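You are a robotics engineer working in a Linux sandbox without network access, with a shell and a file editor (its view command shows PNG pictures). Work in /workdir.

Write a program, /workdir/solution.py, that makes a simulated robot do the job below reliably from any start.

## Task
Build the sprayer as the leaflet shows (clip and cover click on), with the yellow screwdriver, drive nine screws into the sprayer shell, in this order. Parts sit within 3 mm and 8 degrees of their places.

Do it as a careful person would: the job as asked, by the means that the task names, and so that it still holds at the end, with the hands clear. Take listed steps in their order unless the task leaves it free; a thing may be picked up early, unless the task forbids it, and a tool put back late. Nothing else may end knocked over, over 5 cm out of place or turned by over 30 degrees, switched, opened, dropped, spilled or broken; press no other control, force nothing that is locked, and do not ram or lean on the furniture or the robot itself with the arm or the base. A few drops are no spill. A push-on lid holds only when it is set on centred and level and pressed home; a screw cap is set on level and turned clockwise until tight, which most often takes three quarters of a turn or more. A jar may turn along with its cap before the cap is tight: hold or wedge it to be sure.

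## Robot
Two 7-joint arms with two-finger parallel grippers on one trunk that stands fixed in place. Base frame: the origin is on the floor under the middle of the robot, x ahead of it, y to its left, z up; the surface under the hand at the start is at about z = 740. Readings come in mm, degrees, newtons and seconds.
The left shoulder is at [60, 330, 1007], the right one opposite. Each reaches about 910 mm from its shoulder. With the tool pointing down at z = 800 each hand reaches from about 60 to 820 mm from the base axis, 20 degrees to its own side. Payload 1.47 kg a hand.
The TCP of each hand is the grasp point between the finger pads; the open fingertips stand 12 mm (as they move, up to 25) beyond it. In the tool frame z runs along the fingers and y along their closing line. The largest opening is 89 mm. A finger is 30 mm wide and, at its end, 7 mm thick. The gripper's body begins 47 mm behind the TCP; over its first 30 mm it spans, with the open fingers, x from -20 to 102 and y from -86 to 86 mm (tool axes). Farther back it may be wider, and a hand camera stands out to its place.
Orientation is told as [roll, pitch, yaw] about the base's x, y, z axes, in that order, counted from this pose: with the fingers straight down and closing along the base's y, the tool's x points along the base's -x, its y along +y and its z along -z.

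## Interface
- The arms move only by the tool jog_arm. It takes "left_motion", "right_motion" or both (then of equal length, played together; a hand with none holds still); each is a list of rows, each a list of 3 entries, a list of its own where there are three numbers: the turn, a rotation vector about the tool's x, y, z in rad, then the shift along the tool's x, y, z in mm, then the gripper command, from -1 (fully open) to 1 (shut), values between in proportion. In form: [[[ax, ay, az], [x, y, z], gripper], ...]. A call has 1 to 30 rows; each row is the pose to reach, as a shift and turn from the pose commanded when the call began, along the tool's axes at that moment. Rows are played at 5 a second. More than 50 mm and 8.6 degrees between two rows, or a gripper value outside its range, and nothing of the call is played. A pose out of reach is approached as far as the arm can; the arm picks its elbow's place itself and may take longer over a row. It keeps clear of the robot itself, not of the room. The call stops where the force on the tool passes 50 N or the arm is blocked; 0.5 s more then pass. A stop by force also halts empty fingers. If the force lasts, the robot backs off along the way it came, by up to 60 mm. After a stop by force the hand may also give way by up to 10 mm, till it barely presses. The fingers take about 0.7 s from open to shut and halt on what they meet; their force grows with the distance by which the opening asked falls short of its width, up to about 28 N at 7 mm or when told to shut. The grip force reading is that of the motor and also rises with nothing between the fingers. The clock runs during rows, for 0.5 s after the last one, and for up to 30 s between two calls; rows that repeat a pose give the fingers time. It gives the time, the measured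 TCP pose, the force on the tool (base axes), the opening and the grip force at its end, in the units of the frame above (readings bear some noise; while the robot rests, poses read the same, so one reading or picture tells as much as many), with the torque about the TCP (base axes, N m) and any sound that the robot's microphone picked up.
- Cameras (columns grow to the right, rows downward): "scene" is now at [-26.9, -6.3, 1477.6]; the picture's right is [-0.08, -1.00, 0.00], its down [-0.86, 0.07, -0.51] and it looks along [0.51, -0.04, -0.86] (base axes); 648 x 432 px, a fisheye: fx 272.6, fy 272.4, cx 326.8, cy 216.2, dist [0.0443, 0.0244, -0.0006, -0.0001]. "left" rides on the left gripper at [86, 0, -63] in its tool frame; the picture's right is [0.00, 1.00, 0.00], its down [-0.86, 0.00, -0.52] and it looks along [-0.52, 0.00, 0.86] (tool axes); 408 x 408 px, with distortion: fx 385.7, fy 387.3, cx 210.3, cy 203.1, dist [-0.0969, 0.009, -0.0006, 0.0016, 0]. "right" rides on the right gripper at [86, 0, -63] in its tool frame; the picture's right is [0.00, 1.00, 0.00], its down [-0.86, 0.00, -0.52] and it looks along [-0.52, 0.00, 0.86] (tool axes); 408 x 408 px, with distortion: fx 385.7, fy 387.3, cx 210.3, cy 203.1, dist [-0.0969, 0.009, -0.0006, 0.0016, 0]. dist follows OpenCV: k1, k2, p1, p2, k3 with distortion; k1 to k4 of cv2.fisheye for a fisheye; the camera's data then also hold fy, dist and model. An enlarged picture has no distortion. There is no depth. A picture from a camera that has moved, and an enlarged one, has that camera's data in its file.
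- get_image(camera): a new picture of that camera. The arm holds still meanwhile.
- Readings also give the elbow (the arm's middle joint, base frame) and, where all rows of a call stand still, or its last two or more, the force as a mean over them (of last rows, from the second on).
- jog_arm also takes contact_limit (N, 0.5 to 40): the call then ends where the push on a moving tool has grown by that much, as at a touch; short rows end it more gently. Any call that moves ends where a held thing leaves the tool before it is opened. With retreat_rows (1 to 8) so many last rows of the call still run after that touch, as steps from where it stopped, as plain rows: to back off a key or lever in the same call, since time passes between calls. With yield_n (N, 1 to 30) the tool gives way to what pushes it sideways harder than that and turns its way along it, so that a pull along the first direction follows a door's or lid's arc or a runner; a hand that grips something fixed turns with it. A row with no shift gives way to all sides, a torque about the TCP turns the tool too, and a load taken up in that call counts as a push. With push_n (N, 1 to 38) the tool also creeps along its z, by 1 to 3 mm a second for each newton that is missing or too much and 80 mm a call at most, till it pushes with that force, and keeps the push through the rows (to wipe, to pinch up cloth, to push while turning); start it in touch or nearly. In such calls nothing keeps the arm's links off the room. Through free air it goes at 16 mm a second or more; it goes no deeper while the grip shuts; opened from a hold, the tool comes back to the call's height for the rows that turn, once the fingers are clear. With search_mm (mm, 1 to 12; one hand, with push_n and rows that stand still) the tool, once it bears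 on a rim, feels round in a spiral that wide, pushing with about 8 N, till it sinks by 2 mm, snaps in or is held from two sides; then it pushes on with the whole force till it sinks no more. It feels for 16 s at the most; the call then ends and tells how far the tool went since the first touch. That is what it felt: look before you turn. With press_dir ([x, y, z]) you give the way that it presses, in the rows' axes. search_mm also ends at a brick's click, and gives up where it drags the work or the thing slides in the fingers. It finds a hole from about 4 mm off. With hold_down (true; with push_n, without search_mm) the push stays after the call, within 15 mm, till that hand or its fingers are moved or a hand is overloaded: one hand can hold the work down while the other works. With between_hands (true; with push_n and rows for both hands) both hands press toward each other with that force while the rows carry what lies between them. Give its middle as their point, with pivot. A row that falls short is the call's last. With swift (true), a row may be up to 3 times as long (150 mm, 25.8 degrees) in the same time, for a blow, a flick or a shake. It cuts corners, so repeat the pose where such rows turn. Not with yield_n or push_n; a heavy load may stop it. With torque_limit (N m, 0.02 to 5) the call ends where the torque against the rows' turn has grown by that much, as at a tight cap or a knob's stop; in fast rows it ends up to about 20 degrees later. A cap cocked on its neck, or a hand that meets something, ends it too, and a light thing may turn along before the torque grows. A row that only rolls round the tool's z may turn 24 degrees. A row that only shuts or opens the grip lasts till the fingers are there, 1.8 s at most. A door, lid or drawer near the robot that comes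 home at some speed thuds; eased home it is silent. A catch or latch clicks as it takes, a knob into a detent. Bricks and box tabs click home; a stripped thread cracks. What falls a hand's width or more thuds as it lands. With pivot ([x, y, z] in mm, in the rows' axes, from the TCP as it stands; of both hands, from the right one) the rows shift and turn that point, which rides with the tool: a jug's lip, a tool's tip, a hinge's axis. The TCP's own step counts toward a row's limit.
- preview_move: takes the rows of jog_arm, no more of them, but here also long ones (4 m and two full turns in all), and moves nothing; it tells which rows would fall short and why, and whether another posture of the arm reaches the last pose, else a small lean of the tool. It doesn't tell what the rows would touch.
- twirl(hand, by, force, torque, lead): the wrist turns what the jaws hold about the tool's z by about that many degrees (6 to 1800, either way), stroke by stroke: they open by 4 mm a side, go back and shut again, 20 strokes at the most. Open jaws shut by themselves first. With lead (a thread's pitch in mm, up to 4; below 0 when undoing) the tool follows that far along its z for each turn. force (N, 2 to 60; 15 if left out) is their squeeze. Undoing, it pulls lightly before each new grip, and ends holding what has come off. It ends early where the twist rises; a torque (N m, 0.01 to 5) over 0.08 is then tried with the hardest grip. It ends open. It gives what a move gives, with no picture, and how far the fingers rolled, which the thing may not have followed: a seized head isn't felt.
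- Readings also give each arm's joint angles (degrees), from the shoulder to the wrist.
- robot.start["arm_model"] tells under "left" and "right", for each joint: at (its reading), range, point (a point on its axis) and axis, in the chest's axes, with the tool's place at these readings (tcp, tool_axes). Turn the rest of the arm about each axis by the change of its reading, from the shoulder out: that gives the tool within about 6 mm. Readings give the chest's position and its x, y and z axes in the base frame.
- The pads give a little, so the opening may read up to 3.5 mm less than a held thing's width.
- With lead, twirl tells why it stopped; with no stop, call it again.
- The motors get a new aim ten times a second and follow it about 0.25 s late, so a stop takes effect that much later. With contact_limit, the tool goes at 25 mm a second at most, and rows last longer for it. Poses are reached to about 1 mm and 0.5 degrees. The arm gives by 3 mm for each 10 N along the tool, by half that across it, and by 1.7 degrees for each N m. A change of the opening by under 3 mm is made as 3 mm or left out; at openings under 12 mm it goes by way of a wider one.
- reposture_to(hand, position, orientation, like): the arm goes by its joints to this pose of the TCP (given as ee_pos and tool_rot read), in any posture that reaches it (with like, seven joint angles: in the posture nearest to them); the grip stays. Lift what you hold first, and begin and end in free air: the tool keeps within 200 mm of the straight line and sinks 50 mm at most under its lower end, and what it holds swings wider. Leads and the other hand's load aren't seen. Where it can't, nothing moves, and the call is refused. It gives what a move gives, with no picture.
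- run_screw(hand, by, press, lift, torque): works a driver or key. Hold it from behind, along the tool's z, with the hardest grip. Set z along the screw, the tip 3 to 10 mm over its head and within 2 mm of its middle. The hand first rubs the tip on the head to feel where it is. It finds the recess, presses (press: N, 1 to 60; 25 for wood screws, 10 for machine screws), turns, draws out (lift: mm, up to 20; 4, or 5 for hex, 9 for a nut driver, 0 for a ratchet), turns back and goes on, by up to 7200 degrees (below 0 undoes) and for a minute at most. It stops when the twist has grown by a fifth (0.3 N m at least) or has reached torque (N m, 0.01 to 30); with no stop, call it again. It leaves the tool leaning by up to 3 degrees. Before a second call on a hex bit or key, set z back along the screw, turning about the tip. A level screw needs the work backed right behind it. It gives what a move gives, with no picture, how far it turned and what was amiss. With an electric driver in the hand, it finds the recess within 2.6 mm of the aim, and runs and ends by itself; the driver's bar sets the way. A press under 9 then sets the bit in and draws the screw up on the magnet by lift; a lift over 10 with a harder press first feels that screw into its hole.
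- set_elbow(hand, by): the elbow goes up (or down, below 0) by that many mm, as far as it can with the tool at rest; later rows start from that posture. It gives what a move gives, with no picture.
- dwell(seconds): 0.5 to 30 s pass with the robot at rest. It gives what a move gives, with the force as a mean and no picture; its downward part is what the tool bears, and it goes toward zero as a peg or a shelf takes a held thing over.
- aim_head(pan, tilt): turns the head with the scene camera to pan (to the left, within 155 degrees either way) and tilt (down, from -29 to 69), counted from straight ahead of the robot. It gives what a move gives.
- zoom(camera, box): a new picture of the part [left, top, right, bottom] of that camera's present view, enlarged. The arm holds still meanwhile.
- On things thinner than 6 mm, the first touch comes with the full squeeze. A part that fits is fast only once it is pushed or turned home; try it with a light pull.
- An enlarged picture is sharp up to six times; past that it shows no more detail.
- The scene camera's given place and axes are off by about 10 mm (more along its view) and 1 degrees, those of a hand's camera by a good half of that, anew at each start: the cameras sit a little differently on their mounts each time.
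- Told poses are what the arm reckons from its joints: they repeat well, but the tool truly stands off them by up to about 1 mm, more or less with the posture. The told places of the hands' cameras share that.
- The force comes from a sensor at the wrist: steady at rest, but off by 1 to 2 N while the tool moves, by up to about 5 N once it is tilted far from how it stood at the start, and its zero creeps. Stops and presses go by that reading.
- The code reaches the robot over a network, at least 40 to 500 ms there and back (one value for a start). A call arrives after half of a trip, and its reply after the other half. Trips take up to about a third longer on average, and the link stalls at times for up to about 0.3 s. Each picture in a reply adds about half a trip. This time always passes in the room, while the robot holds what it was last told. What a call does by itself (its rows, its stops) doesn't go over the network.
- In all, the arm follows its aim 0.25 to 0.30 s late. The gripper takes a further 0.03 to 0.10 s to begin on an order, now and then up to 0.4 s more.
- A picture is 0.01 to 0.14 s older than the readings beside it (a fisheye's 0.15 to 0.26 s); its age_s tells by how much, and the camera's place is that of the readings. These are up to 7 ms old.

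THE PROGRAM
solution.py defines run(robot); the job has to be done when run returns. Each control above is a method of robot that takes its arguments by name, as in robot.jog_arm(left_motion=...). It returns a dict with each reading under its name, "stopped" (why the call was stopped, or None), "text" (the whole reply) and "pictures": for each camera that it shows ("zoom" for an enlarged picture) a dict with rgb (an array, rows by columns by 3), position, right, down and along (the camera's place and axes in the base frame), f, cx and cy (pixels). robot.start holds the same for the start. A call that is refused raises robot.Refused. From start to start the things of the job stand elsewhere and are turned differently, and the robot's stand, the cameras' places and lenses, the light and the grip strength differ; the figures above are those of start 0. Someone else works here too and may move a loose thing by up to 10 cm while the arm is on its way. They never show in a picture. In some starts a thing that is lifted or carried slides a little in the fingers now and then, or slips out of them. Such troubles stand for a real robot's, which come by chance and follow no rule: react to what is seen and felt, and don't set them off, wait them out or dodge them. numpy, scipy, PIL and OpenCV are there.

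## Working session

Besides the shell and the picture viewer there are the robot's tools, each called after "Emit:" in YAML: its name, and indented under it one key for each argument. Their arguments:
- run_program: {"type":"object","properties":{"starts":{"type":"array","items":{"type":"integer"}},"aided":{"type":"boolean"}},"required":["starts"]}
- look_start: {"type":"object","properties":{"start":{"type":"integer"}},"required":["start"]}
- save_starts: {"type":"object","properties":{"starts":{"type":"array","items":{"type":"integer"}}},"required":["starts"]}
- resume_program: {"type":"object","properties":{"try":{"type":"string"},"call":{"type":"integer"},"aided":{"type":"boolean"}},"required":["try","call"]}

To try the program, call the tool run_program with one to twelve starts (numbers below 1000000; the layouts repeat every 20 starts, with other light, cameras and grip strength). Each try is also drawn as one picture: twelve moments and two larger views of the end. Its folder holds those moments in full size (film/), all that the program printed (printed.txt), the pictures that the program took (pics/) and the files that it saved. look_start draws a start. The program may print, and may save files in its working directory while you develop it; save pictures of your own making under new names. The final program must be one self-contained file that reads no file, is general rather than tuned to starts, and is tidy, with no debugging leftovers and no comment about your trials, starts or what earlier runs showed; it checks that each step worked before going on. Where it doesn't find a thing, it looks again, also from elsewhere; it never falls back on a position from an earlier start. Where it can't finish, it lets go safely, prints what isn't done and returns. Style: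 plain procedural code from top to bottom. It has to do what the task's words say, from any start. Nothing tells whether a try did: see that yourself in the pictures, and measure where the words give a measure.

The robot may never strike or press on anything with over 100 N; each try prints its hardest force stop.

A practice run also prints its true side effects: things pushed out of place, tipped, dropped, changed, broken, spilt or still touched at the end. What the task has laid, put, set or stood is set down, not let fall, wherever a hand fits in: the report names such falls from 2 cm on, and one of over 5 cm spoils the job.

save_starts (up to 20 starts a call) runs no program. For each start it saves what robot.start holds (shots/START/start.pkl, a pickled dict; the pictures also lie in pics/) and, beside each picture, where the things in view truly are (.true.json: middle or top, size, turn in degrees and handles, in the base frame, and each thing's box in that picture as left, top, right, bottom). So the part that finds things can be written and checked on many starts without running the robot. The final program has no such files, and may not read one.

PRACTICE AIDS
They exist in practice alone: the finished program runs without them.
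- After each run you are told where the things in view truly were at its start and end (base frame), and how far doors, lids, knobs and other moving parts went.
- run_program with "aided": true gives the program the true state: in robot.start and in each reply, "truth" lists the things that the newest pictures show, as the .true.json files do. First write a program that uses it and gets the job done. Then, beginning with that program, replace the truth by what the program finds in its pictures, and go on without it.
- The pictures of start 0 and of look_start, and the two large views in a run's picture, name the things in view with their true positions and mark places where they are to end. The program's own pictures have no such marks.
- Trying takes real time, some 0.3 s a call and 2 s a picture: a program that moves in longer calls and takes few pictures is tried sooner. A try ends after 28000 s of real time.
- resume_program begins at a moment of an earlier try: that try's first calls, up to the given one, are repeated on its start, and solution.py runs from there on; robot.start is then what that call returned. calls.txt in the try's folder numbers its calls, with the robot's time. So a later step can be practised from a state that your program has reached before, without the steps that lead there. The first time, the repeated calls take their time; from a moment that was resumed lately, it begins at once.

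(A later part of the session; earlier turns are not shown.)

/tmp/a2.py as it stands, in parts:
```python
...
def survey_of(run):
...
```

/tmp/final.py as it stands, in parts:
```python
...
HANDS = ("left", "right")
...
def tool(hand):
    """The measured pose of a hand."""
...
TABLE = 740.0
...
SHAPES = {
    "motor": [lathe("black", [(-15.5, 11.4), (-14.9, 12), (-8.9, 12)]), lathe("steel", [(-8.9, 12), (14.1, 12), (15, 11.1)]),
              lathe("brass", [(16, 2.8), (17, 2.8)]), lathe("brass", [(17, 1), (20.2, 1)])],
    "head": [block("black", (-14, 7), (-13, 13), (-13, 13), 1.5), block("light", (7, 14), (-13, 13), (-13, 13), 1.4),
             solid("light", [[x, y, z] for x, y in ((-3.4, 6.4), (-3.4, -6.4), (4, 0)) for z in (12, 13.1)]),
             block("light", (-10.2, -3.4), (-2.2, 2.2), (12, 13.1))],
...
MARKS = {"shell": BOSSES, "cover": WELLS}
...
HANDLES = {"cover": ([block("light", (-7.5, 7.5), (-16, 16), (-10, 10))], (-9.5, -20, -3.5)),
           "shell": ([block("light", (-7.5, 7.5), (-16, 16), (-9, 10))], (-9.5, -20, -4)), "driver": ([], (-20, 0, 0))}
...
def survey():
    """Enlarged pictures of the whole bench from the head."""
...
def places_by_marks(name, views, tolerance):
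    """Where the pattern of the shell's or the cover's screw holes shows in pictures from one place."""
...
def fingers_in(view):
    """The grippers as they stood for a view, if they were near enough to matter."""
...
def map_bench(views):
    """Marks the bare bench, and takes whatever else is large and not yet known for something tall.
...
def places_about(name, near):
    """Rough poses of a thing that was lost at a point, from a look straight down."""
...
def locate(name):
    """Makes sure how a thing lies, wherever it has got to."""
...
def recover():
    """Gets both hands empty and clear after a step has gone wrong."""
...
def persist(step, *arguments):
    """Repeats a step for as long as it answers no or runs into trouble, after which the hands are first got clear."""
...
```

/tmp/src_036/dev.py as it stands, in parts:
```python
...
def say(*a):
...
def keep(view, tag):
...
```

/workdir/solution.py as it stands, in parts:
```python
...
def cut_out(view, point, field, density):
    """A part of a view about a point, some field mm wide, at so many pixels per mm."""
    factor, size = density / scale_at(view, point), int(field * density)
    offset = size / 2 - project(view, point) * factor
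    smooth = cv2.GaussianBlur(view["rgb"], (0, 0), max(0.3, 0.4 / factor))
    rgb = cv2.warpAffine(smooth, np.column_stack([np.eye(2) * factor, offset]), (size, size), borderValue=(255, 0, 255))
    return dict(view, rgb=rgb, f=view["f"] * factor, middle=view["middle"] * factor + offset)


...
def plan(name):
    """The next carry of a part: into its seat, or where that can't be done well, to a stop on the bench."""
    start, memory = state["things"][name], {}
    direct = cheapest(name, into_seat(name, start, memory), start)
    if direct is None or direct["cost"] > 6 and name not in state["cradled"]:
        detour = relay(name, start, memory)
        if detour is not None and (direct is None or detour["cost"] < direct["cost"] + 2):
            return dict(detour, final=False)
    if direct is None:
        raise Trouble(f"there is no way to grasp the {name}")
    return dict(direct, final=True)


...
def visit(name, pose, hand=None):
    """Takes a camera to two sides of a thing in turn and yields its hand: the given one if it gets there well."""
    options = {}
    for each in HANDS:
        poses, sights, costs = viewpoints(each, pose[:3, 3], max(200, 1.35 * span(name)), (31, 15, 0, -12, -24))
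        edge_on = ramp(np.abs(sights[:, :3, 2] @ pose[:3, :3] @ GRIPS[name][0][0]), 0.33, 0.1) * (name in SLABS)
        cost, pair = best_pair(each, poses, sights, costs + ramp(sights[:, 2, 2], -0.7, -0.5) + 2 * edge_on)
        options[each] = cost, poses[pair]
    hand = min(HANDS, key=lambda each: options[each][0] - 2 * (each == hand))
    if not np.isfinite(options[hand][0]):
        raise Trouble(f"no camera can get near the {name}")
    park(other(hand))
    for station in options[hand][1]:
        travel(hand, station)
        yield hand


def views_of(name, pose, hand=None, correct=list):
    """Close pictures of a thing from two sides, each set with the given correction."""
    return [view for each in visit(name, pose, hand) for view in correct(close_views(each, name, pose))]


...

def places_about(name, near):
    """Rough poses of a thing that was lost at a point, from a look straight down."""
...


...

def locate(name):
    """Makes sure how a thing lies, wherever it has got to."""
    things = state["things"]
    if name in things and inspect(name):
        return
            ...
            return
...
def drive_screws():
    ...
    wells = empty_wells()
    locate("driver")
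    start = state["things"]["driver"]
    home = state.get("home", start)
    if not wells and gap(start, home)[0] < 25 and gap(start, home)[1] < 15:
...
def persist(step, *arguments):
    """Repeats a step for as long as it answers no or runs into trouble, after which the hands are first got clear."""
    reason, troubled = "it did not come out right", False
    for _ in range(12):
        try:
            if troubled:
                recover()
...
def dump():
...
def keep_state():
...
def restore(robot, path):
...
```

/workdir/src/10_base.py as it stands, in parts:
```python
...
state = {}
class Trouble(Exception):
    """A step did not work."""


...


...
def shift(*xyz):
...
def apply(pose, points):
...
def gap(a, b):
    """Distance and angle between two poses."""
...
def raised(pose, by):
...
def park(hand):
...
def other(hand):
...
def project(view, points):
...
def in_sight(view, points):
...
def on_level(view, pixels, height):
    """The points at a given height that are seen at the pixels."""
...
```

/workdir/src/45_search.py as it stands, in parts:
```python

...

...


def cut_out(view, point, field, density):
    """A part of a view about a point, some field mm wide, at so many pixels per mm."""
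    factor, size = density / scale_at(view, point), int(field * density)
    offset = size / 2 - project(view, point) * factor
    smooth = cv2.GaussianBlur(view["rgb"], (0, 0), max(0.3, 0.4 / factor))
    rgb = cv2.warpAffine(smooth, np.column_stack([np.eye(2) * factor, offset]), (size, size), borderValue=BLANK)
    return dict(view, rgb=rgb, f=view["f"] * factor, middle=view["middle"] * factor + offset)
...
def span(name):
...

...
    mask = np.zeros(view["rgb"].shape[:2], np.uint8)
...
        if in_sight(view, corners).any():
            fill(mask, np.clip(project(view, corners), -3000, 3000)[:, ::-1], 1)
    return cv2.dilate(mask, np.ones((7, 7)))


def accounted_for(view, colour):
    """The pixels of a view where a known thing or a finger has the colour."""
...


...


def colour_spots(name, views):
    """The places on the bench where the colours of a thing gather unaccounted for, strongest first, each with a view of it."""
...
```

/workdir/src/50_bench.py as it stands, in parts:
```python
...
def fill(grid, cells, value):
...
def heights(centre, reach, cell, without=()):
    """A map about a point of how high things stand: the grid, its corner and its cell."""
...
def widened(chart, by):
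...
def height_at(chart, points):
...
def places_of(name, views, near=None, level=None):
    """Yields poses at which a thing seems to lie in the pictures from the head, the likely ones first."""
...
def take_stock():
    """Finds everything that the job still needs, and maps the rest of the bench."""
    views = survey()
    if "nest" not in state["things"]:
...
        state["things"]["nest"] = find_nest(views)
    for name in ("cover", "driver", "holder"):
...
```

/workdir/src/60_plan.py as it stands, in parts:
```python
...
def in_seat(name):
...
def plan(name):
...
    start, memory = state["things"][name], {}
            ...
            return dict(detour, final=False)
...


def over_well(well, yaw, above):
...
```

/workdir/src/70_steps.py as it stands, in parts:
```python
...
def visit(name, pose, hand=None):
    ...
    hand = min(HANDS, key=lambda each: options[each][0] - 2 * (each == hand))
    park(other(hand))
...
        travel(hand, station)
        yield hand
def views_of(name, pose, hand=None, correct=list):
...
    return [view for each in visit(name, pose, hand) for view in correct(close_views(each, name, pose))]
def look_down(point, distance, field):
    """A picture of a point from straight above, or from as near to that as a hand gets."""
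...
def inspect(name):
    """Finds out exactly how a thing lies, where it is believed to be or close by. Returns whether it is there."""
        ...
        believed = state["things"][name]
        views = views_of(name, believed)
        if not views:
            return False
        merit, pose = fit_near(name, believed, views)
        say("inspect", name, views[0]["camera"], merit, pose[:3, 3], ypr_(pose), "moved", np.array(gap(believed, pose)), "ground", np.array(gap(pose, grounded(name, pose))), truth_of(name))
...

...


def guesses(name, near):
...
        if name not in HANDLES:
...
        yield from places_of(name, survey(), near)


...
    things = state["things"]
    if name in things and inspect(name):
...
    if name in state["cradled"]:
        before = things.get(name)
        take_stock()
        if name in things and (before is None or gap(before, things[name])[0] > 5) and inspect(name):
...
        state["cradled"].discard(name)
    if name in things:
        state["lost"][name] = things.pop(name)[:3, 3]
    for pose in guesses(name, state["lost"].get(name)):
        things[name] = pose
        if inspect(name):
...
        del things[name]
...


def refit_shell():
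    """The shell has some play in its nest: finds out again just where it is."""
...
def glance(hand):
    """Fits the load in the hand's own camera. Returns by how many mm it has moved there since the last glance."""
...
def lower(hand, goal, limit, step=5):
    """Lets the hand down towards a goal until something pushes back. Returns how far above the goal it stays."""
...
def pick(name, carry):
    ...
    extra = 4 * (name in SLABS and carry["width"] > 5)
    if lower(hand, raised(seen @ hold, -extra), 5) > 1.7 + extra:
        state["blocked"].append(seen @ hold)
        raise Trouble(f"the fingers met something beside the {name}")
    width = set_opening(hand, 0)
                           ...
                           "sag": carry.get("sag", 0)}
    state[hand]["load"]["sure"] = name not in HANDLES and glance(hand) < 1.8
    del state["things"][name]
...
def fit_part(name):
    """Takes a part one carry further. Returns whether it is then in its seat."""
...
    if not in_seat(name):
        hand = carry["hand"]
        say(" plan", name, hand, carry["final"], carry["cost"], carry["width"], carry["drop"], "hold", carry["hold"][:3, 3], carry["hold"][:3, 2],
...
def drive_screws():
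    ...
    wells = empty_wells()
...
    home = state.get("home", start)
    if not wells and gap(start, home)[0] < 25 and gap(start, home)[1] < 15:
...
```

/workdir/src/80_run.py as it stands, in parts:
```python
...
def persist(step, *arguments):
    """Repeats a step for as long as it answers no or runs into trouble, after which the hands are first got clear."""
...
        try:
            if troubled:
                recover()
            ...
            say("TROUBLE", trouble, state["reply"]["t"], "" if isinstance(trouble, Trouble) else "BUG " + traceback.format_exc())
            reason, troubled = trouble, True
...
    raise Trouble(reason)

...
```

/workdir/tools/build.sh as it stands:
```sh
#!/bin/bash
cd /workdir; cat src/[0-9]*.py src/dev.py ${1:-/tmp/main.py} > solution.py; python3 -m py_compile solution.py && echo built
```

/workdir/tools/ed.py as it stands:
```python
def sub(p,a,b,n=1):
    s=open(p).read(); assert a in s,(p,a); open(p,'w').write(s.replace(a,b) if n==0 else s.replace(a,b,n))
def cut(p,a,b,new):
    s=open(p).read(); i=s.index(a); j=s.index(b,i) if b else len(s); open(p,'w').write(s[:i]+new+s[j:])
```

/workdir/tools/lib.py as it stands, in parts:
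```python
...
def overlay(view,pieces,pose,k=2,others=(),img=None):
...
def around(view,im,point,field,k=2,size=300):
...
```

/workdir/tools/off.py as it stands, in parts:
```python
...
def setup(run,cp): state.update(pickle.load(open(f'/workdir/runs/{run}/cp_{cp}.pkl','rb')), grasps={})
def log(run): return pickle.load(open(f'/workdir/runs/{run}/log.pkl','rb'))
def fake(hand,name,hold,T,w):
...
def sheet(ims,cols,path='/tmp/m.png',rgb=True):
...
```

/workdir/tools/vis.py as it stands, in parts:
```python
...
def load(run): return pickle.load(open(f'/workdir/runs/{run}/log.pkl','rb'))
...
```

View /tmp/m.png

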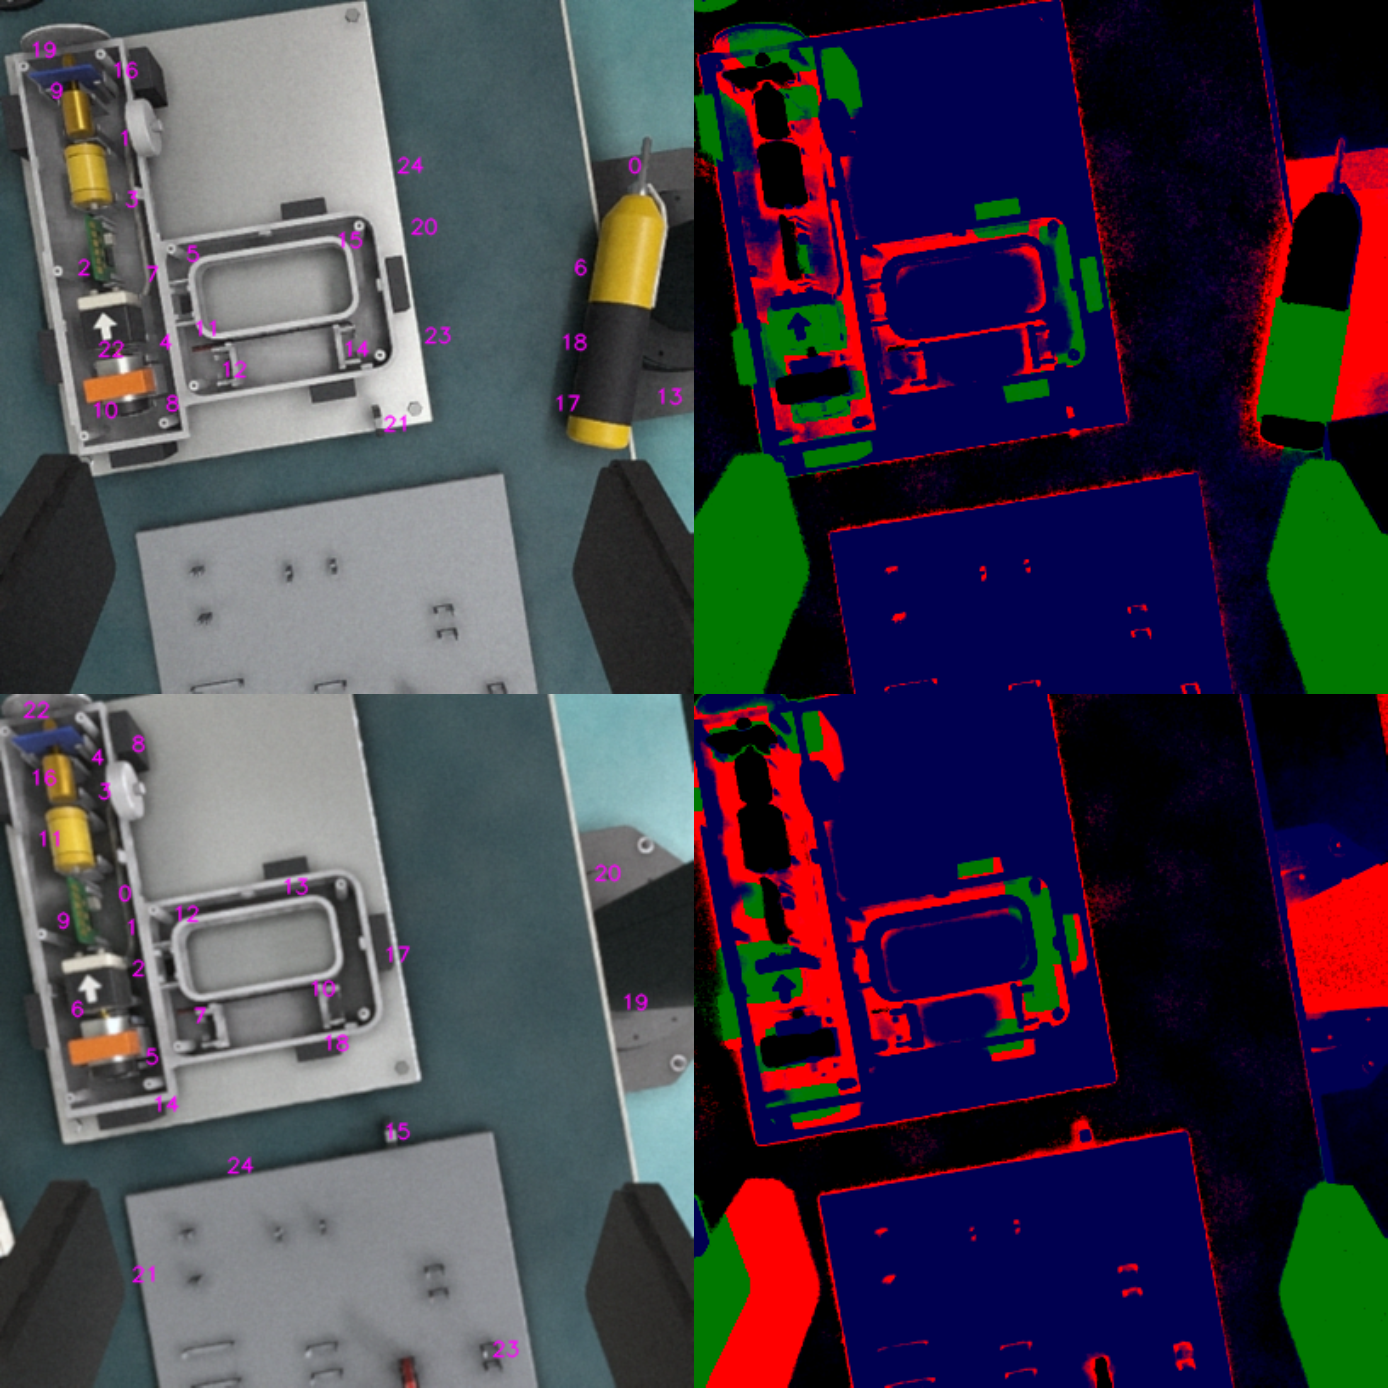

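```bash
cd /workdir && cat > /tmp/e4.py <<'EOF'
exec(open('/workdir/tools/ed.py').read())
p='/workdir/src/45_search.py'
cut(p,'def accounted_for(view, colour):','def colour_spots(','''def covered(view, bodies):
    """The pixels of a view that lie on or close to one of the (pieces, pose) bodies."""
    mask = np.zeros(view["rgb"].shape[:2], np.uint8)
    for corners in [apply(pose, piece["corners"]) for pieces, pose in bodies for piece in pieces]:
        if in_sight(view, corners).any():
            fill(mask, np.clip(project(view, corners), -3000, 3000)[:, ::-1], 1)
    return cv2.dilate(mask, np.ones((7, 7)))


def accounted_for(view, colour):
    """The pixels of a view where a known thing or a finger has the colour."""
    bodies = [(SHAPES[name], pose) for name, pose in state["things"].items()] + fingers_in(view)
    return covered(view, [([piece for piece in pieces if piece["colour"] == colour], pose) for pieces, pose in bodies])


def changes_in(views):
    """The pictures of a survey with everything blanked out that is as it was in the first survey, or is a known loose thing."""
    loose = [(SHAPES[name], pose) for name, pose in state["things"].items() if name not in ("shell", "nest", "board")]
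    blanked = []
    for view, first in zip(views, state["first survey"]):
        now, before = (np.log(cv2.GaussianBlur(each["rgb"].astype(np.float32), (0, 0), 1.2) + 25) for each in (view, first))
        change = np.abs(now - before - np.median(now - before, axis=(0, 1))).max(2)
        fresh = cv2.dilate(((change > 0.3) & (covered(view, loose) == 0)).astype(np.uint8), np.ones((7, 7)))
        blanked.append(dict(view, rgb=np.where(fresh[..., None], view["rgb"], np.uint8(BLANK))))
    return blanked


''')
sub(p,'borderValue=(255, 0, 255)','borderValue=BLANK')
sub(p,'\n\ndef cut_out(','\n\n# ---------------------------------------------------------------- searching pictures\n\nBLANK = (255, 0, 255)\n\n\ndef cut_out(')
p='/workdir/src/50_bench.py'
sub(p,'''    if "nest" not in state["things"]:
''','''    if "nest" not in state["things"]:
        state["first survey"] = views
''')
p='/workdir/src/10_base.py'
sub(p,'''    """A step did not work."""
''','''    """A step did not work."""


class Missing(Trouble):
    """A whole search for a thing came to nothing."""
''')
p='/workdir/src/70_steps.py'
sub(p,'''    if not np.isfinite(options[hand][0]):
        raise Trouble(f"no camera can get near the {name}")
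    park(other(hand))
    for station in options[hand][1]:
''','''    park(other(hand))
    for station in options[hand][1] if np.isfinite(options[hand][0]) else ():
''')
sub(p,'''"""Close pictures of a thing from two sides, each set with the given correction."""''','''"""Close pictures of a thing from two sides, each set with the given correction; none where no camera gets near."""''')
sub(p,'''        views = views_of(name, believed)
''','''        views = views_of(name, believed)
        if not views:
            return False
''')
cut(p,'def places_about(name, near):','def refit_shell():','''def rough_places(name, views, near):
    """Rough poses of a thing that was lost at a point, by its colours in some views; those about that point first."""
    chart = widened(heights(np.array([600, 0]), 800, 2), 4)
    spots = [(point, view) for point, view in colour_spots(name, views) if height_at(chart, point) < TABLE + 75][:5]
    points = [on_level(view, project(view, point), min(height_at(chart, point), TABLE + 35) + 8) for point, view in spots]
    say("  spots", name, views[0]["camera"], np.array(points), "near", near)
    return [shift(point) for point in sorted(points, key=lambda point: np.linalg.norm((point - near)[:2]) > 100 + span(name))]


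def guesses(name, near):
    """Yields poses at which to look for a thing: where the bench has changed, about where it last was, and then all over."""
    nest = state["things"]["nest"][:3, 3]
    for point in [nest] if near is None else [near, nest]:
        if name not in HANDLES:
            yield from rough_places(name, changes_in([keep(view, "survey") for view in survey()]), point)[:3]
        view = look_down(point * [1, 1, 0] + [0, 0, TABLE], 380, 400)
        yield from places_by_marks(name, [view], 9) if name in MARKS else rough_places(name, [view], point)
        yield from places_of(name, survey(), near)


def sightings(name):
    """Looks for a thing where it is believed to be, then wherever it may have got to. Yields its pose whenever it shows closely."""
    things = state["things"]
    if name in things and inspect(name):
        yield things[name]
    if name in state["cradled"]:
        before = things.get(name)
        take_stock()
        if name in things and (before is None or gap(before, things[name])[0] > 5) and inspect(name):
            yield things[name]
        state["cradled"].discard(name)
    if name in things:
        state["lost"][name] = things.pop(name)[:3, 3]
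    for pose in guesses(name, state["lost"].get(name)):
        things[name] = pose
        if inspect(name):
            yield things[name]
        del things[name]
    raise Missing(f"the {name} was not found where it can be grasped")


''')
sub(p,'''    locate(name)
    if not in_seat(name):
        carry = plan(name)
''','''    carry = next(filter(None, (in_seat(name) or plan(name) for _ in sightings(name))))
    if not in_seat(name):
''')
sub(p,'''    locate("driver")
    start = state["things"]["driver"]
''','''    start = next(sightings("driver"))
''')
p='/workdir/src/60_plan.py'
sub(p,'''"""The next carry of a part: into its seat, or where that can't be done well, to a stop on the bench."""''','''"""The next carry of a part: into its seat, or where that can't be done well, to a stop on the bench; or None."""''')
sub(p,'''    if direct is None:
        raise Trouble(f"there is no way to grasp the {name}")
    return dict(direct, final=True)
''','''    if direct is None: say("TROUBLE no plan for", name)
    return direct and dict(direct, final=True)
''')
p='/workdir/src/80_run.py'
sub(p,'''    reason, troubled = "it did not come out right", False
    for _ in range(12):
        try:
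''','''    reason, troubled, patience = "it did not come out right", False, 12
    while patience > 0:
        patience -= 1
        try:
''')
sub(p,'''            reason, troubled = trouble, True
''','''            reason, troubled = trouble, True
            patience -= 4 * isinstance(trouble, Missing)
''')
EOF
python /tmp/e4.py; grep -n "locate(" src/*.py; grep -n " 60[0-9]\.[0-9] s" runs/039_start54/calls.txt; grep -n "say" tools/final.py; head -12 src/45_search.py
```

```text
339:339 600.1 s jog_arm
340:340 600.5 s zoom
341:341 602.0 s jog_arm
342:342 604.5 s jog_arm
343:343 605.9 s jog_arm
344:344 607.2 s jog_arm
4:drop = re.compile(r'^\s*(say\(|checkpoint\(|COUNT\[|KEYS\.|extra = \{k|if extra and KEYS|if reply\["stopped"\] and "as much|keep\(\{|views\[0\]\["fit"\]|view\["fit"\]|view\["mouth"\]|if CHAOS)')


# ---------------------------------------------------------------- searching pictures

BLANK = (255, 0, 255)


def cut_out(view, point, field, density):
    """A part of a view about a point, some field mm wide, at so many pixels per mm."""
    factor, size = density / scale_at(view, point), int(field * density)
    offset = size / 2 - project(view, point) * factor
    smooth = cv2.GaussianBlur(view["rgb"], (0, 0), max(0.3, 0.4 / factor))
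```

```bash
cd /workdir && sed -i 's/drop = re.compile(r.^\\s\*(say\\(|/drop = re.compile(r'"'"'^\\s*(say\\(|if [^:]*: say\\(|/' tools/final.py && sed -n 4p tools/final.py && cat > /tmp/mk.py <<'EOF'
import sys
exec(open('/tmp/a2.py').read().split("if __name__")[0])
for run in sys.argv[1:]:
    setup(run,'shell'); vs=survey_of(run)
    for k in ('clip','switch','head'): state['things'].pop(k,None)
    map_bench(vs)
    pickle.dump({'first survey':vs,'tall':state['tall']},open(f'/workdir/runs/{run}/extra.pkl','wb'))
EOF
python /tmp/mk.py 039_start54 039_start61 039_start59 039_start57 039_start52; cat > /tmp/main_r.py <<'EOF'


def run(robot):
    try:
        restore(robot, '/workdir/runs/039_start54/cp_black.pkl')
        state.update(pickle.load(open('/workdir/runs/039_start54/extra.pkl', 'rb')), reply=robot.start)
        for hand in HANDS: state[hand]["aim"] = tool(hand)
        state["left"]["grip"] = 1
        state["things"].pop("black"); state["cradled"].discard("black"); state["lost"]["black"] = np.array([537.04, 24.92, 816.99])
        recover()
        persist(fit_part, "black")
    finally:
        keep_state(); dump()
EOF
tools/build.sh /tmp/main_r.py && python -c "import ast;ast.parse(open('/workdir/solution.py').read())"
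```

```text
drop = re.compile(r'^\s*(say\(|if [^:]*: say\(|checkpoint\(|COUNT\[|KEYS\.|extra = \{k|if extra and KEYS|if reply\["stopped"\] and "as much|keep\(\{|views\[0\]\["fit"\]|view\["fit"\]|view\["mouth"\]|if CHAOS)')
found leaflet 0.5271248 [914.5, 90.0, 0.0] -90.0
found leaflet 0.51580715 [757.97, 84.09, 0.0] -84.0
found leaflet 0.5151487 [958.49, 41.68, 0.0] -89.0
found leaflet 0.5085152 [738.41, 36.21, 0.0] -87.5
found leaflet 0.51148874 [805.67, 11.4, 0.0] -97.5
built
```

Emit:
resume_program:
  try: "039_start54"
  call: 343

```text
start 54: the program ran to its end; ended at 699 s after 59 calls; force stops 0; side effects: none; picture: runs/040_start54/film.png
truly, at the start (base frame, mm): pump motor middle [648.0, 293.0, 760.0], turned -100.0 degrees; pump head middle [401.0, 280.0, 753.0], turned 36.0 degrees; green circuit board middle [646.0, 157.0, 763.0], turned -90.0 degrees; line filter middle [581.0, 293.0, 758.0], turned -100.0 degrees; brass jet middle [581.0, 222.0, 755.0], turned 91.0 degrees; blue lamp board middle [581.0, 153.0, 761.0], turned -90.0 degrees; red contact middle [533.0, 247.0, 762.0], turned -90.0 degrees; black contact middle [483.0, 247.0, 762.0], turned -90.0 degrees; sprayer cell middle [507.0, 303.0, 757.0], turned -90.0 degrees; teal micro switch middle [560.0, 356.0, 743.0], turned -169.0 degrees; orange motor clip middle [712.0, 279.0, 746.0], turned -35.0 degrees; sprayer cover middle [528.0, -335.0, 753.0], turned -90.0 degrees; yellow screwdriver middle [375.0, 18.0, 757.0], turned 161.0 degrees; sprayer shell middle [603.0, -50.0, 771.0], turned -90.0 degrees; grey parts board middle [571.0, 225.0, 749.0], turned -90.0 degrees
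truly, at the end (base frame, mm): pump motor middle [663.0, 27.0, 778.0], turned -76.0 degrees; pump head middle [663.0, -9.0, 778.0], turned -90.0 degrees; green circuit board middle [662.0, -48.0, 777.0], turned -90.0 degrees; line filter middle [664.0, -89.0, 778.0], turned -76.0 degrees; brass jet middle [664.0, -134.0, 778.0], turned 18.0 degrees; red contact middle [533.0, 247.0, 762.0], turned -90.0 degrees; black contact middle [538.0, 25.0, 777.0], turned 90.0 degrees; sprayer cell middle [507.0, 303.0, 757.0], turned -90.0 degrees; teal micro switch middle [560.0, 356.0, 743.0], turned -169.0 degrees; orange motor clip middle [663.0, 27.0, 784.0], turned -89.0 degrees; sprayer cover middle [528.0, -335.0, 753.0], turned -90.0 degrees; yellow screwdriver middle [375.0, 18.0, 757.0], turned 161.0 degrees; sprayer shell middle [604.0, -50.0, 771.0], turned -90.0 degrees; grey parts board middle [570.0, 225.0, 749.0], turned -90.0 degrees; leaflet middle [912.0, 90.0, 873.0], turned -90.0 degrees
```

```bash
cd /workdir && grep -v -E "home|reposture|->" runs/040_start54/out.txt | cut -c1-220; cat > /tmp/a8.py <<'EOF'
exec(open('/workdir/tools/off.py').read())
L=log('040_start54'); state.update(L[-1]['state']); state['things'].pop('black')
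sv=[v for v in L if v['tag']=='survey'][:10]
ch=changes_in(sv)
ims=[cv2.resize(ch[k]['rgb'],(400,400)) for k in (2,3,7,8)]+[cv2.resize(sv[2]['rgb'],(400,400))]
ims+=[cv2.resize(v['rgb'],(400,400)) for v in L if v['tag']=='black'][:7]
sheet(ims,4)
EOF
python /tmp/a8.py
```

```text
  spots black scene [[514.33, -780.33, 748.0], [480.02, -780.82, 748.0], [578.68, 759.02, 783.0], [532.27, 69.07, 754.15], [708.53, -48.23, 754.15]] near [537.04, 24.92, 816.99]
inspect black left 1.69 [528.29, 69.87, 762.3] [90.56, -0.12, -0.34] moved [9.1, 90.56] ground [0.0, 0.0] 
 plan black left True 3.16 16 0.0 hold [0.0, 12.0, 31.3] [0.0, -0.0, -1.0] tool z [0.01, 0.0, -1.0] goal [537.64, 25.05, 777.05] [0.0, 0.0, 1.0]
  hover 1.76 [-0.16, -0.14, -0.0] 0.0
   lower 5 False off [0.41, 0.13, 0.44] F [-0.5, 0.1, 0.5]
  width 16.0 16 28.7 [-0.1, 0.0, 0.8]
   glance black moved 0.37 share 0.99 None [-0.69, 0.13, 0.49] w 16.0
   glance black moved 1.29 share 0.97 0.99 [-0.52, -1.07, -0.25] w 16.0
   anchor right 2.76 [-0.92, -0.49, 0.39]
   watcher blocked True
   watcher blocked True
   watcher blocked True
   watcher blocked True
   anchor right 3.41 [-0.27, 0.05, 0.23]
   watch cost 6.15 2
   anchor left 3.02 [0.01, -0.5, -0.0]
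   fits [0.92, 0.51, 0.93, 0.65, 0.35, 0.62, 0.93, 0.93, 0.72, 0.55]
   fits [0.93, 0.5, 0.5, 0.87, 0.5, 0.58, 0.92, 0.93, 0.94, 0.62]
   watch black 0.93 slid 1.19 [-0.92, 0.71, -0.14] [0.54, -0.57, 0.24]  [537.75, 25.0, 817.23] [538.68, 25.71, 817.37]
   glance black moved 0.42 share 1.0 0.97 [-0.46, -0.19, 0.09] w 16.0
   lower 7 False off [0.54, -0.28, 2.95] F [-2.3, 2.3, 6.4]
   placed black 0 -0.05 [0.4, -0.17, 0.0]
   anchor left 2.99 [0.01, -0.5, 0.0]
   anchor left 4.18 [0.0, 0.0, 0.0]
 seated black left 1.69 [0.05, 0.3, 0.03] [0.09, 0.02, -0.14]
```

View /tmp/m.png

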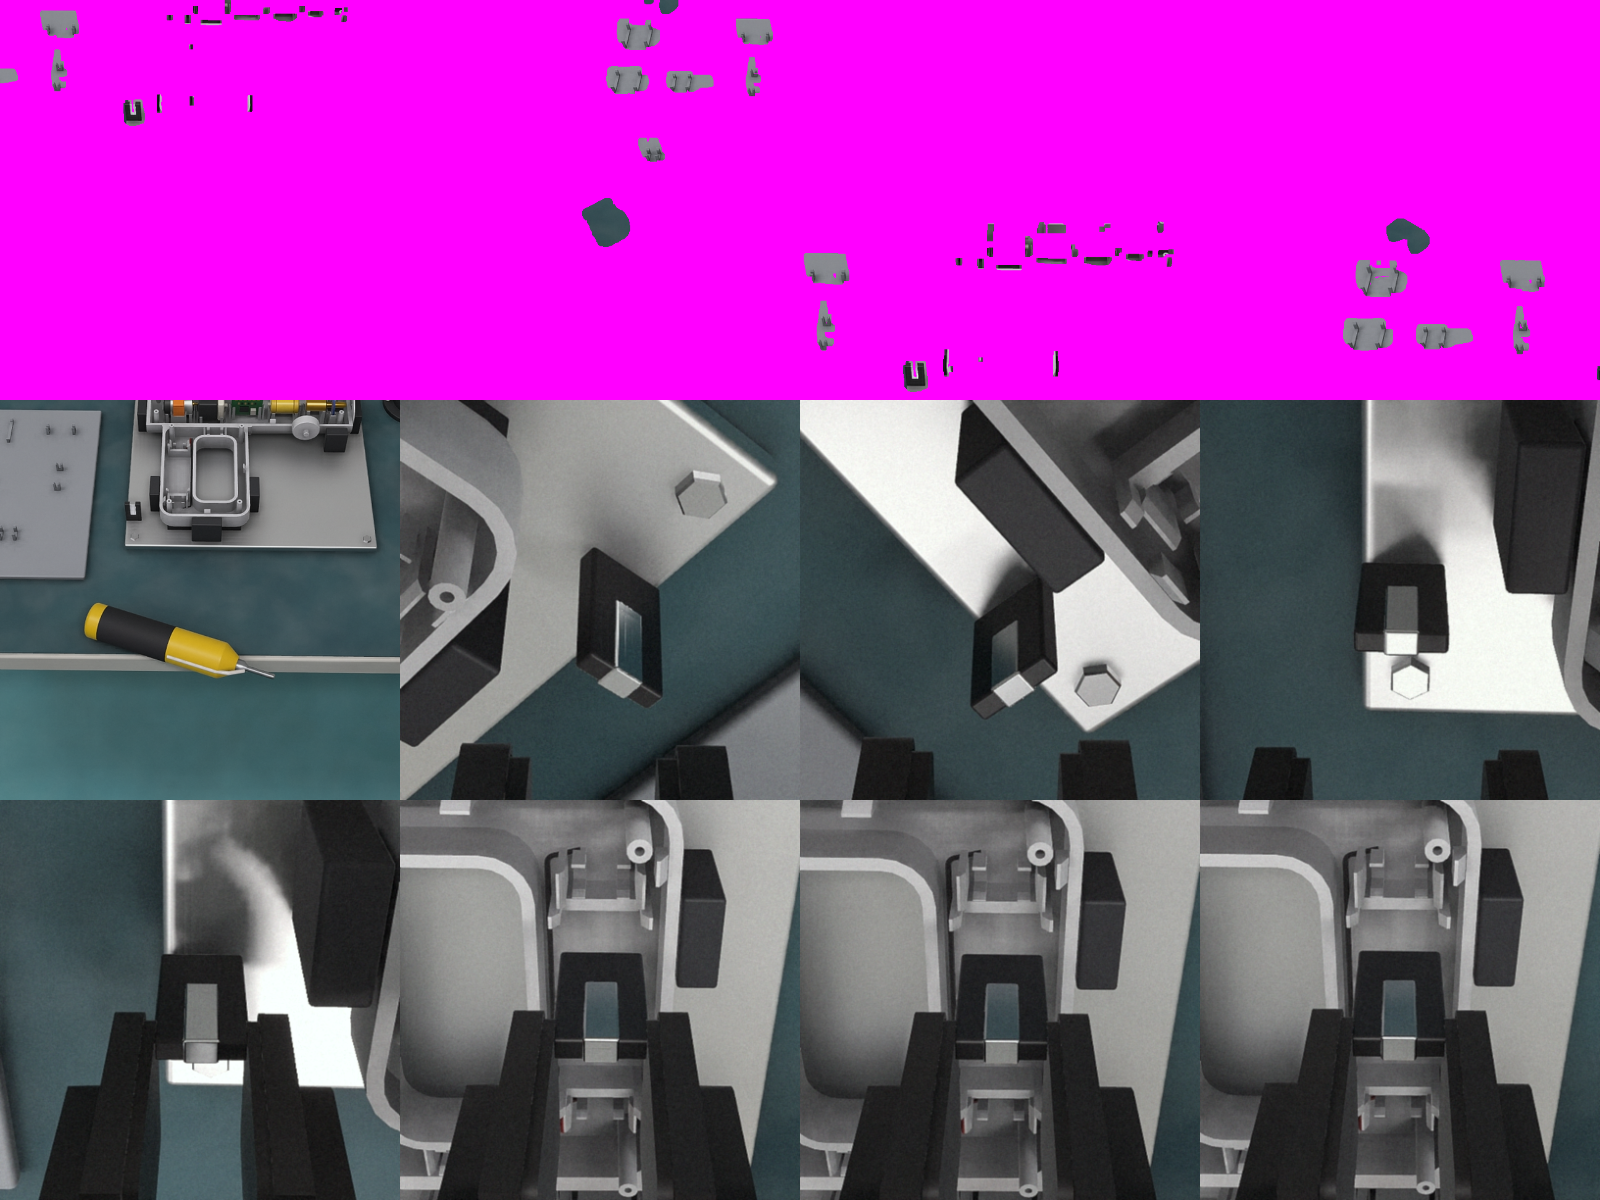

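```bash
cd /workdir && cat > /tmp/e5.py <<'EOF'
exec(open('/workdir/tools/ed.py').read())
p='/workdir/src/70_steps.py'
sub(p,'''    chart = widened(heights(np.array([600, 0]), 800, 2), 4)
    spots = [(point, view) for point, view in colour_spots(name, views) if height_at(chart, point) < TABLE + 75][:5]
''','''    chart = widened(heights(near, 310, 2), 4)
    spots = [(point, view) for point, view in colour_spots(name, views)
             if np.linalg.norm(point - near) < 300 and height_at(chart, point) < TABLE + 75][:5]
''')
EOF
python /tmp/e5.py; sed -n '/===== switch/,/===== cover/p' runs/039_start57/out.txt | grep -v -E "home|reposture|->|anchor|fits|lower|blocked" | cut -c1-210 | head -70
```

```text
===== switch 628.2 120.05
   tumbled 1.47 against 1.46
inspect switch left 1.46 [443.74, 231.96, 754.84] [-12.88, -87.69, -62.38] moved [2.75, 179.6] ground [0.0, 0.0] 
 plan switch left True 4.96 6.4 0.0 hold [19.77, 0.0, 24.42] [-0.77, 0.0, -0.64] tool z [0.13, -0.61, -0.78] goal [474.61, -11.72, 780.46] [0.0, 0.0, 1.0]
  hover 1.25 [-0.01, 0.07, 0.0] 0.0
  width 6.4 6.4 27.5 [0.6, 1.4, 4.5]
   glance switch moved 0.94 share 0.55 None [-0.07, 0.74, 0.14] w 6.4
   watch cost 4.51 4
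   watch switch 0.77 slid 2.5 [2.04, -1.09, -0.94] [-0.8, 0.21, -0.23]  [474.6, -11.6, 820.7] [473.5, -9.56, 819.75]
   glance switch moved 0.76 share 0.46 0.55 [-0.19, 0.18, -0.67] w 6.4
   placed switch 0 4.94 [0.26, -1.14, 5.06]
   watch cost 4.93 3
   watch switch 0.72 slid 0.79 [0.63, 0.27, -0.23] [-0.11, -0.95, 0.02]  [474.15, -11.66, 820.22] [474.42, -11.09, 819.88]
   glance switch moved 1.2 share 0.32 0.46 [-0.48, 0.16, -0.89] w 6.4
   placed switch 1 4.81 [0.02, -0.89, 4.9]
   glance switch moved 0.21 share 0.34 0.32 [0.31, 0.19, -0.24] w 6.4
   placed switch 2 4.41 [0.14, -0.78, 4.56]
   glance switch moved 0.08 share 0.3 0.34 [0.3, 0.06, -0.35] w 6.4
   placed switch 3 4.31 [0.5, -1.0, 4.34]
   glance switch moved 0.08 share 0.3 0.3 [0.23, 0.06, -0.23] w 6.4
   placed switch 4 4.61 [0.36, -0.95, 4.6]
   glance switch moved 0.15 share 0.3 0.3 [0.21, 0.08, -0.08] w 6.4
   placed switch 5 4.61 [-0.18, -0.9, 4.64]
   glance switch moved 0.1 share 0.29 0.3 [0.12, 0.08, -0.15] w 6.4
   placed switch 6 4.71 [0.17, -1.1, 4.74]
   glance switch moved 0.33 share 0.25 0.29 [-0.11, 0.02, -0.27] w 6.4
   placed switch 7 4.51 [0.33, -1.06, 4.49]
   watch cost 4.94 3
   watch switch 0.75 slid 0.98 [-0.06, 0.86, 0.16] [0.4, 1.59, -0.03]  [474.81, -11.72, 820.49] [475.67, -11.89, 820.42]
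   glance switch moved 0.82 share 0.29 0.25 [-0.12, 0.05, -0.79] w 6.4
   placed switch 8 4.77 [0.62, -1.2, 4.79]
   glance switch moved 0.57 share 0.34 0.29 [-0.07, 0.03, -0.62] w 6.4
   placed switch 9 6.87 [0.29, 0.8, 6.89]
   glance switch moved 0.39 share 0.33 0.34 [0.46, 0.07, -0.12] w 6.4
   placed switch 10 4.77 [0.74, -1.05, 4.76]
   glance switch moved 0.38 share 0.35 0.33 [0.31, 0.19, -0.02] w 6.4
   placed switch 11 4.77 [1.04, -1.26, 4.76]
   glance switch moved 1.33 share 0.31 0.35 [-0.64, 0.04, -0.87] w 6.4
   watch cost 4.93 3
   watch switch 0.78 slid 0.93 [0.31, -0.56, 0.06] [-0.6, -2.6, 0.8]  [474.66, -12.17, 820.51] [474.1, -12.01, 820.24]
   glance switch moved 1.19 share 0.41 0.31 [-0.34, 0.08, -0.95] w 6.4
   placed switch 12 4.46 [-0.22, -0.81, 4.58]
   glance switch moved 0.23 share 0.26 0.41 [0.1, 0.14, -0.33] w 6.4
   placed switch 13 6.86 [1.92, 0.57, 6.92]
   glance switch moved 0.97 share 0.22 0.26 [-0.36, 0.08, -0.7] w 6.4
   placed switch 14 4.26 [-0.48, -0.93, 4.32]
   glance switch moved 0.63 share 0.28 0.22 [0.57, 0.04, 0.07] w 6.4
   placed switch 15 4.56 [0.49, -0.88, 4.59]
   glance switch moved 0.13 share 0.26 0.28 [0.15, 0.05, -0.07] w 6.4
   placed switch 16 4.36 [0.29, -0.88, 4.39]
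   glance switch moved 0.09 share 0.33 0.26 [0.11, 0.05, -0.19] w 6.4
   placed switch 17 4.46 [-0.02, -0.98, 4.49]
   glance switch moved 0.12 share 0.25 0.33 [-0.03, 0.01, -0.09] w 6.4
   placed switch 18 4.26 [0.4, -0.99, 4.23]
   glance switch moved 0.07 share 0.3 0.25 [0.09, 0.04, -0.09] w 6.4
   placed switch 19 4.26 [0.5, -1.14, 4.26]
TROUBLE the switch does not go down into its place 1008.3 
   glance switch moved 0.72 share 0.4 0.3 [-0.2, 0.55, -0.03] w 6.4
   placed switch 0 2.57 [-0.45, -0.07, 2.62]
   watch cost 5.09 2
   watch switch 0.68 slid 1.79 [-1.55, 0.07, 0.07] [-0.54, 2.61, 3.09]  [443.88, 231.67, 794.67] [443.48, 232.74, 793.62]
   glance switch moved 0.31 share 0.23 0.4 [0.05, 0.07, -0.4] w 6.4
   placed switch 1 1.88 [0.17, 0.05, 1.85]
   glance switch moved 0.87 share 0.44 0.23 [0.23, 0.69, -0.44] w 6.4
   placed switch 2 1.68 [-0.23, 0.85, 1.65]
   tumbled 1.34 against 1.33
inspect switch left 1.33 [441.13, 232.86, 757.32] [106.92, 0.71, 0.14] moved [2.5, 179.81] ground [0.77, 0.73] 
 plan switch right True 1.11 6.4 0.0 hold [-0.0, 0.0, 23.85] [0.0, 0.0, -1.0] tool z [-0.0, 0.0, -1.0] goal [474.61, -11.72, 780.46] [-0.0, -0.0, 1.0]
  hover 1.86 [1.4, -0.84, 0.0] 0.0
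  width 6.4 6.4 27.4 [-0.2, 0.2, 0.6]
```

```bash
cd /workdir && sed -n '/===== switch/,/===== cover/p' runs/039_start59/out.txt | grep -v -E "home|reposture|->|anchor|fits|blocked" | cut -c1-230 | head -50; echo; sed -n '/===== switch/,/===== cover/p' runs/037_start39/out.txt | grep -v -E "home|reposture|->|anchor|fits|blocked" | cut -c1-230 | head -40; echo;  sed -n '/===== head/,/===== clip/p' runs/039_start59/out.txt | grep -v -E "home|reposture|->|anchor|fits|blocked" | cut -c1-230 | head -20
```

```text
===== switch 739.8 171.61
   tumbled 1.22 against 1.22
inspect switch left 1.22 [679.11, 51.43, 743.08] [8.29, -0.35, -90.08] moved [9.42, 89.04] ground [0.12, 0.36] 
 plan switch left False 7.77 20 0.0 hold [0.0, -22.01, 20.12] [0.0, 0.5, -0.87] tool z [0.12, -0.86, -0.5] goal [426.0, 36.0, 750.5] [0.0, 0.0, 1.0]
  hover 1.94 [-1.82, -1.11, 0.0] 0.0
   lower 5 True off [0.1, 0.44, 2.99] F [0.9, -0.4, 1.5]
TROUBLE the fingers met something beside the switch 768.8 
   tumbled 1.55 against 1.53
inspect switch left 1.53 [677.38, 51.89, 743.98] [8.14, 0.73, -89.78] moved [1.95, 0.77] ground [0.78, 0.76] 
 plan switch left False 9.77 20 0.0 hold [0.0, -22.01, 20.12] [0.0, 0.5, -0.87] tool z [0.12, -0.86, -0.5] goal [426.0, 36.0, 750.5] [0.0, 0.0, 1.0]
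  hover 1.94 [0.01, -1.32, 0.0] 0.0
   lower 5 False off [-0.05, -0.21, 2.59] F [0.1, 0.5, 4.9]
TROUBLE the fingers met something beside the switch 800.1 
inspect switch left 1.71 [677.45, 52.05, 744.39] [8.27, 0.59, -89.57] moved [1.2, 0.75] ground [0.0, 0.0] 
 plan switch left False 10.66 20 0.0 hold [0.0, -22.87, 17.92] [0.0, 0.64, -0.77] tool z [0.1, -0.75, -0.65] goal [426.0, 36.0, 750.5] [0.0, 0.0, 1.0]
  hover 1.94 [-0.43, -1.16, -0.0] 0.0
   lower 5 False off [-0.22, -0.82, 3.11] F [-0.4, -0.9, 4.9]
TROUBLE the fingers met something beside the switch 849.1 
inspect switch left 1.73 [677.58, 52.07, 744.43] [8.35, 0.63, -89.44] moved [0.14, 0.15] ground [0.0, 0.0] 
 plan switch left False 12.64 20 0.0 hold [0.0, -22.87, 17.92] [0.0, 0.64, -0.77] tool z [0.1, -0.75, -0.65] goal [426.0, 36.0, 750.5] [0.0, 0.0, 1.0]
  hover 1.93 [-0.34, -1.2, -0.0] 0.0
   lower 5 True off [0.47, 0.35, 2.72] F [0.6, -0.7, 1.5]
TROUBLE the fingers met something beside the switch 897.8 
inspect switch left 1.67 [677.48, 52.16, 744.43] [8.2, 0.54, -89.72] moved [0.14, 0.33] ground [0.0, 0.0] 
 plan switch left False 14.66 20 0.0 hold [0.0, -22.87, 17.92] [0.0, 0.64, -0.77] tool z [0.1, -0.76, -0.65] goal [426.0, 36.0, 750.5] [0.0, 0.0, 1.0]
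  hover 1.93 [0.01, -1.25, -0.0] 0.0
   lower 5 False off [0.72, -0.0, 2.71] F [-0.4, 0.0, 4.6]
TROUBLE the fingers met something beside the switch 953.9 
   tumbled 1.62 against 1.61
inspect switch left 1.61 [677.46, 51.84, 744.1] [8.05, 0.55, -89.97] moved [0.46, 0.28] ground [0.9, 0.55] 

===== switch 931.4 120.88
inspect switch left 1.87 [678.14, 51.31, 744.26] [8.05, 0.26, -88.98] moved [7.92, 90.05] ground [1.06, 1.05] 
 plan switch left False 7.76 20 0.0 hold [0.0, -22.01, 20.12] [0.0, 0.5, -0.87] tool z [0.12, -0.86, -0.5] goal [426.0, 36.0, 750.5] [0.0, 0.0, 1.0]
  hover 1.9 [-0.2, 0.24, -0.0] 0.0
   lower 5 False off [-0.3, 0.72, 1.12] F [-1.6, 0.8, 3.9]
  width 20.1 20 27.6 [-1.4, 0.7, 4.5]
   glance switch moved 0.84 share 0.95 None [-0.82, 0.52, 1.19] w 20.1
   glance switch moved 0.63 share 0.96 0.95 [0.79, -0.07, -0.01] w 20.1
   lower 3.5 True off [-0.01, 0.09, 11.47] F [0.5, 0.7, 0.3]
   placed switch 0 1.47 [0.07, -0.0, 1.39]
inspect switch left 1.78 [426.96, 34.88, 751.03] [91.1, -0.22, 0.08] moved [1.67, 1.04] ground [0.53, 0.24] 
 plan switch right True 1.1 6.4 0.0 hold [-0.0, 0.0, 23.85] [0.0, 0.0, -1.0] tool z [-0.0, 0.0, -1.0] goal [625.36, -62.58, 780.45] [0.0, 0.0, 1.0]
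  hover 1.87 [-0.41, 0.23, -0.0] 0.0
   lower 5 False off [-0.68, 0.6, -0.23] F [0.2, -0.1, -0.1]
  width 6.5 6.4 27.4 [0.1, -0.1, 0.0]
   glance switch moved 0.58 share 0.74 None [-0.15, -0.45, 0.48] w 6.5
   glance switch moved 0.4 share 0.38 0.74 [-0.13, 0.28, 0.32] w 6.5
   watch cost 12.59 2
   watch switch 0.81 slid 1.31 [0.64, 0.76, -0.84] [0.24, 0.13, -0.39]  [625.28, -62.6, 820.4] [626.03, -61.96, 821.25]
   lower 7 False off [0.13, -0.28, 2.65] F [-1.1, -1.1, 4.3]
   placed switch 0 -0.35 [0.22, -0.25, -0.35]
 seated switch right 1.51 [-0.38, 0.5, -0.02] [-0.32, 0.01, 0.8]
CHECKPOINT cover 604 1045.6
===== cover 1045.6 135.4

===== head 114.7 18.44
   tumbled 1.61 against 1.61
inspect head left 1.61 [780.22, 76.79, 753.37] [71.03, 0.08, 0.4] moved [0.74, 0.49] ground [0.37, 0.41] 
 plan head left False 2.16 28 0.0 hold [0.0, 4.43, 16.53] [0.0, -0.26, -0.97] tool z [0.24, -0.08, -0.97] goal [426.0, 36.0, 753.0] [0.0, 0.0, 1.0]
  hover 1.85 [-0.89, -0.82, -0.0] 0.0
   lower 5 False off [0.35, -0.34, 0.47] F [0.3, 0.4, 0.9]
  width 27.9 28 28.1 [0.3, 1.4, 1.6]
   glance head moved 1.28 share 0.86 None [-0.21, 0.92, 0.03] w 27.9
   glance head moved 0.55 share 0.89 0.86 [0.19, -0.21, 0.19] w 27.9
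   lower 3.5 True off [0.4, 0.16, 10.1] F [-0.2, 0.4, 1.1]
   placed head 0 0.1 [0.37, 0.21, 0.11]
   tumbled 0.49 against 0.7
inspect head right 0.7 [426.49, 36.7, 753.39] [150.1, -0.73, -0.28] moved [0.59, 0.62] ground [0.39, 0.79] 
  spots head [[419.03, 89.42, 745.0], [531.01, -20.56, 781.65], [422.88, -30.39, 745.0], [429.02, -78.03, 779.47], [610.51, -14.19, 785.0], [305.25, 90.99, 745.0]] near [426.37, 36.21, 753.11]
   tumbled 1.64 against 1.64
inspect head left 1.64 [415.06, 94.45, 753.96] [146.08, -0.06, 0.56] moved [11.02, 146.08] ground [0.96, 0.57] 
   tumbled 1.56 against 1.56
inspect head left 1.56 [414.52, 94.38, 754.49] [145.82, 0.16, 0.65] moved [1.58, 0.72] ground [0.0, 0.0] 
 plan head right True 1.2 26 0.0 hold [-0.0, 0.0, 22.24] [0.0, 0.0, -1.0] tool z [-0.0, -0.01, -1.0] goal [663.62, -58.33, 778.65] [0.0, 0.0, 1.0]
  hover 1.59 [1.86, -0.54, -0.0] 0.0
```

```bash
cd /workdir && cat > /tmp/e6.py <<'EOF'
exec(open('/workdir/tools/ed.py').read())
p='/workdir/src/70_steps.py'
sub(p,'''    if lower(hand, raised(seen @ hold, -extra), 5) > 1.7 + extra:
        state["blocked"].append(seen @ hold)
''','''    high = lower(hand, raised(seen @ hold, -extra), 5) - extra
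    if high > 1.7:
        state["blocked"].append(seen @ hold)
    if high > (1.7 if name in state["cradled"] else 4):
''')
sub(p,'''name not in HANDLES and glance(hand) < 1.8''','''name not in HANDLES and glance(hand) < 1.8 and high < 1.7''')
EOF
python /tmp/e6.py; cat > /tmp/a9.py <<'EOF'
exec(open('/workdir/tools/off.py').read())
rows=[]
for d in sorted(glob.glob('/workdir/runs/03[6789]_start*')):
    run=d.split('/')[-1]
    if not os.path.exists(d+'/log.pkl'): continue
    L=log(run)
    for i,v in enumerate(L):
        if v['tag']=='switch' and 'believed' in v:
            rows.append((run,[{k:x for k,x in w.items()} for w in L[i:i+2]]))
    del L
pickle.dump(rows,open('/tmp/switch.pkl','wb')); print(len(rows))
ims=[]
for run,vs in rows:
    if run in('039_start57','037_start37','039_start58','039_start52'):
        for v in vs:
            im=overlay(v,SHAPES['switch'],vs[0]['fit']); im=around(v,im,vs[0]['fit'][:3,3],45,size=270); cv2.putText(im,run,(2,14),0,0.5,(255,255,0),1,cv2.LINE_AA); ims.append(im)
sheet(ims,6)
EOF
python /tmp/a9.py
```

```text
39
```

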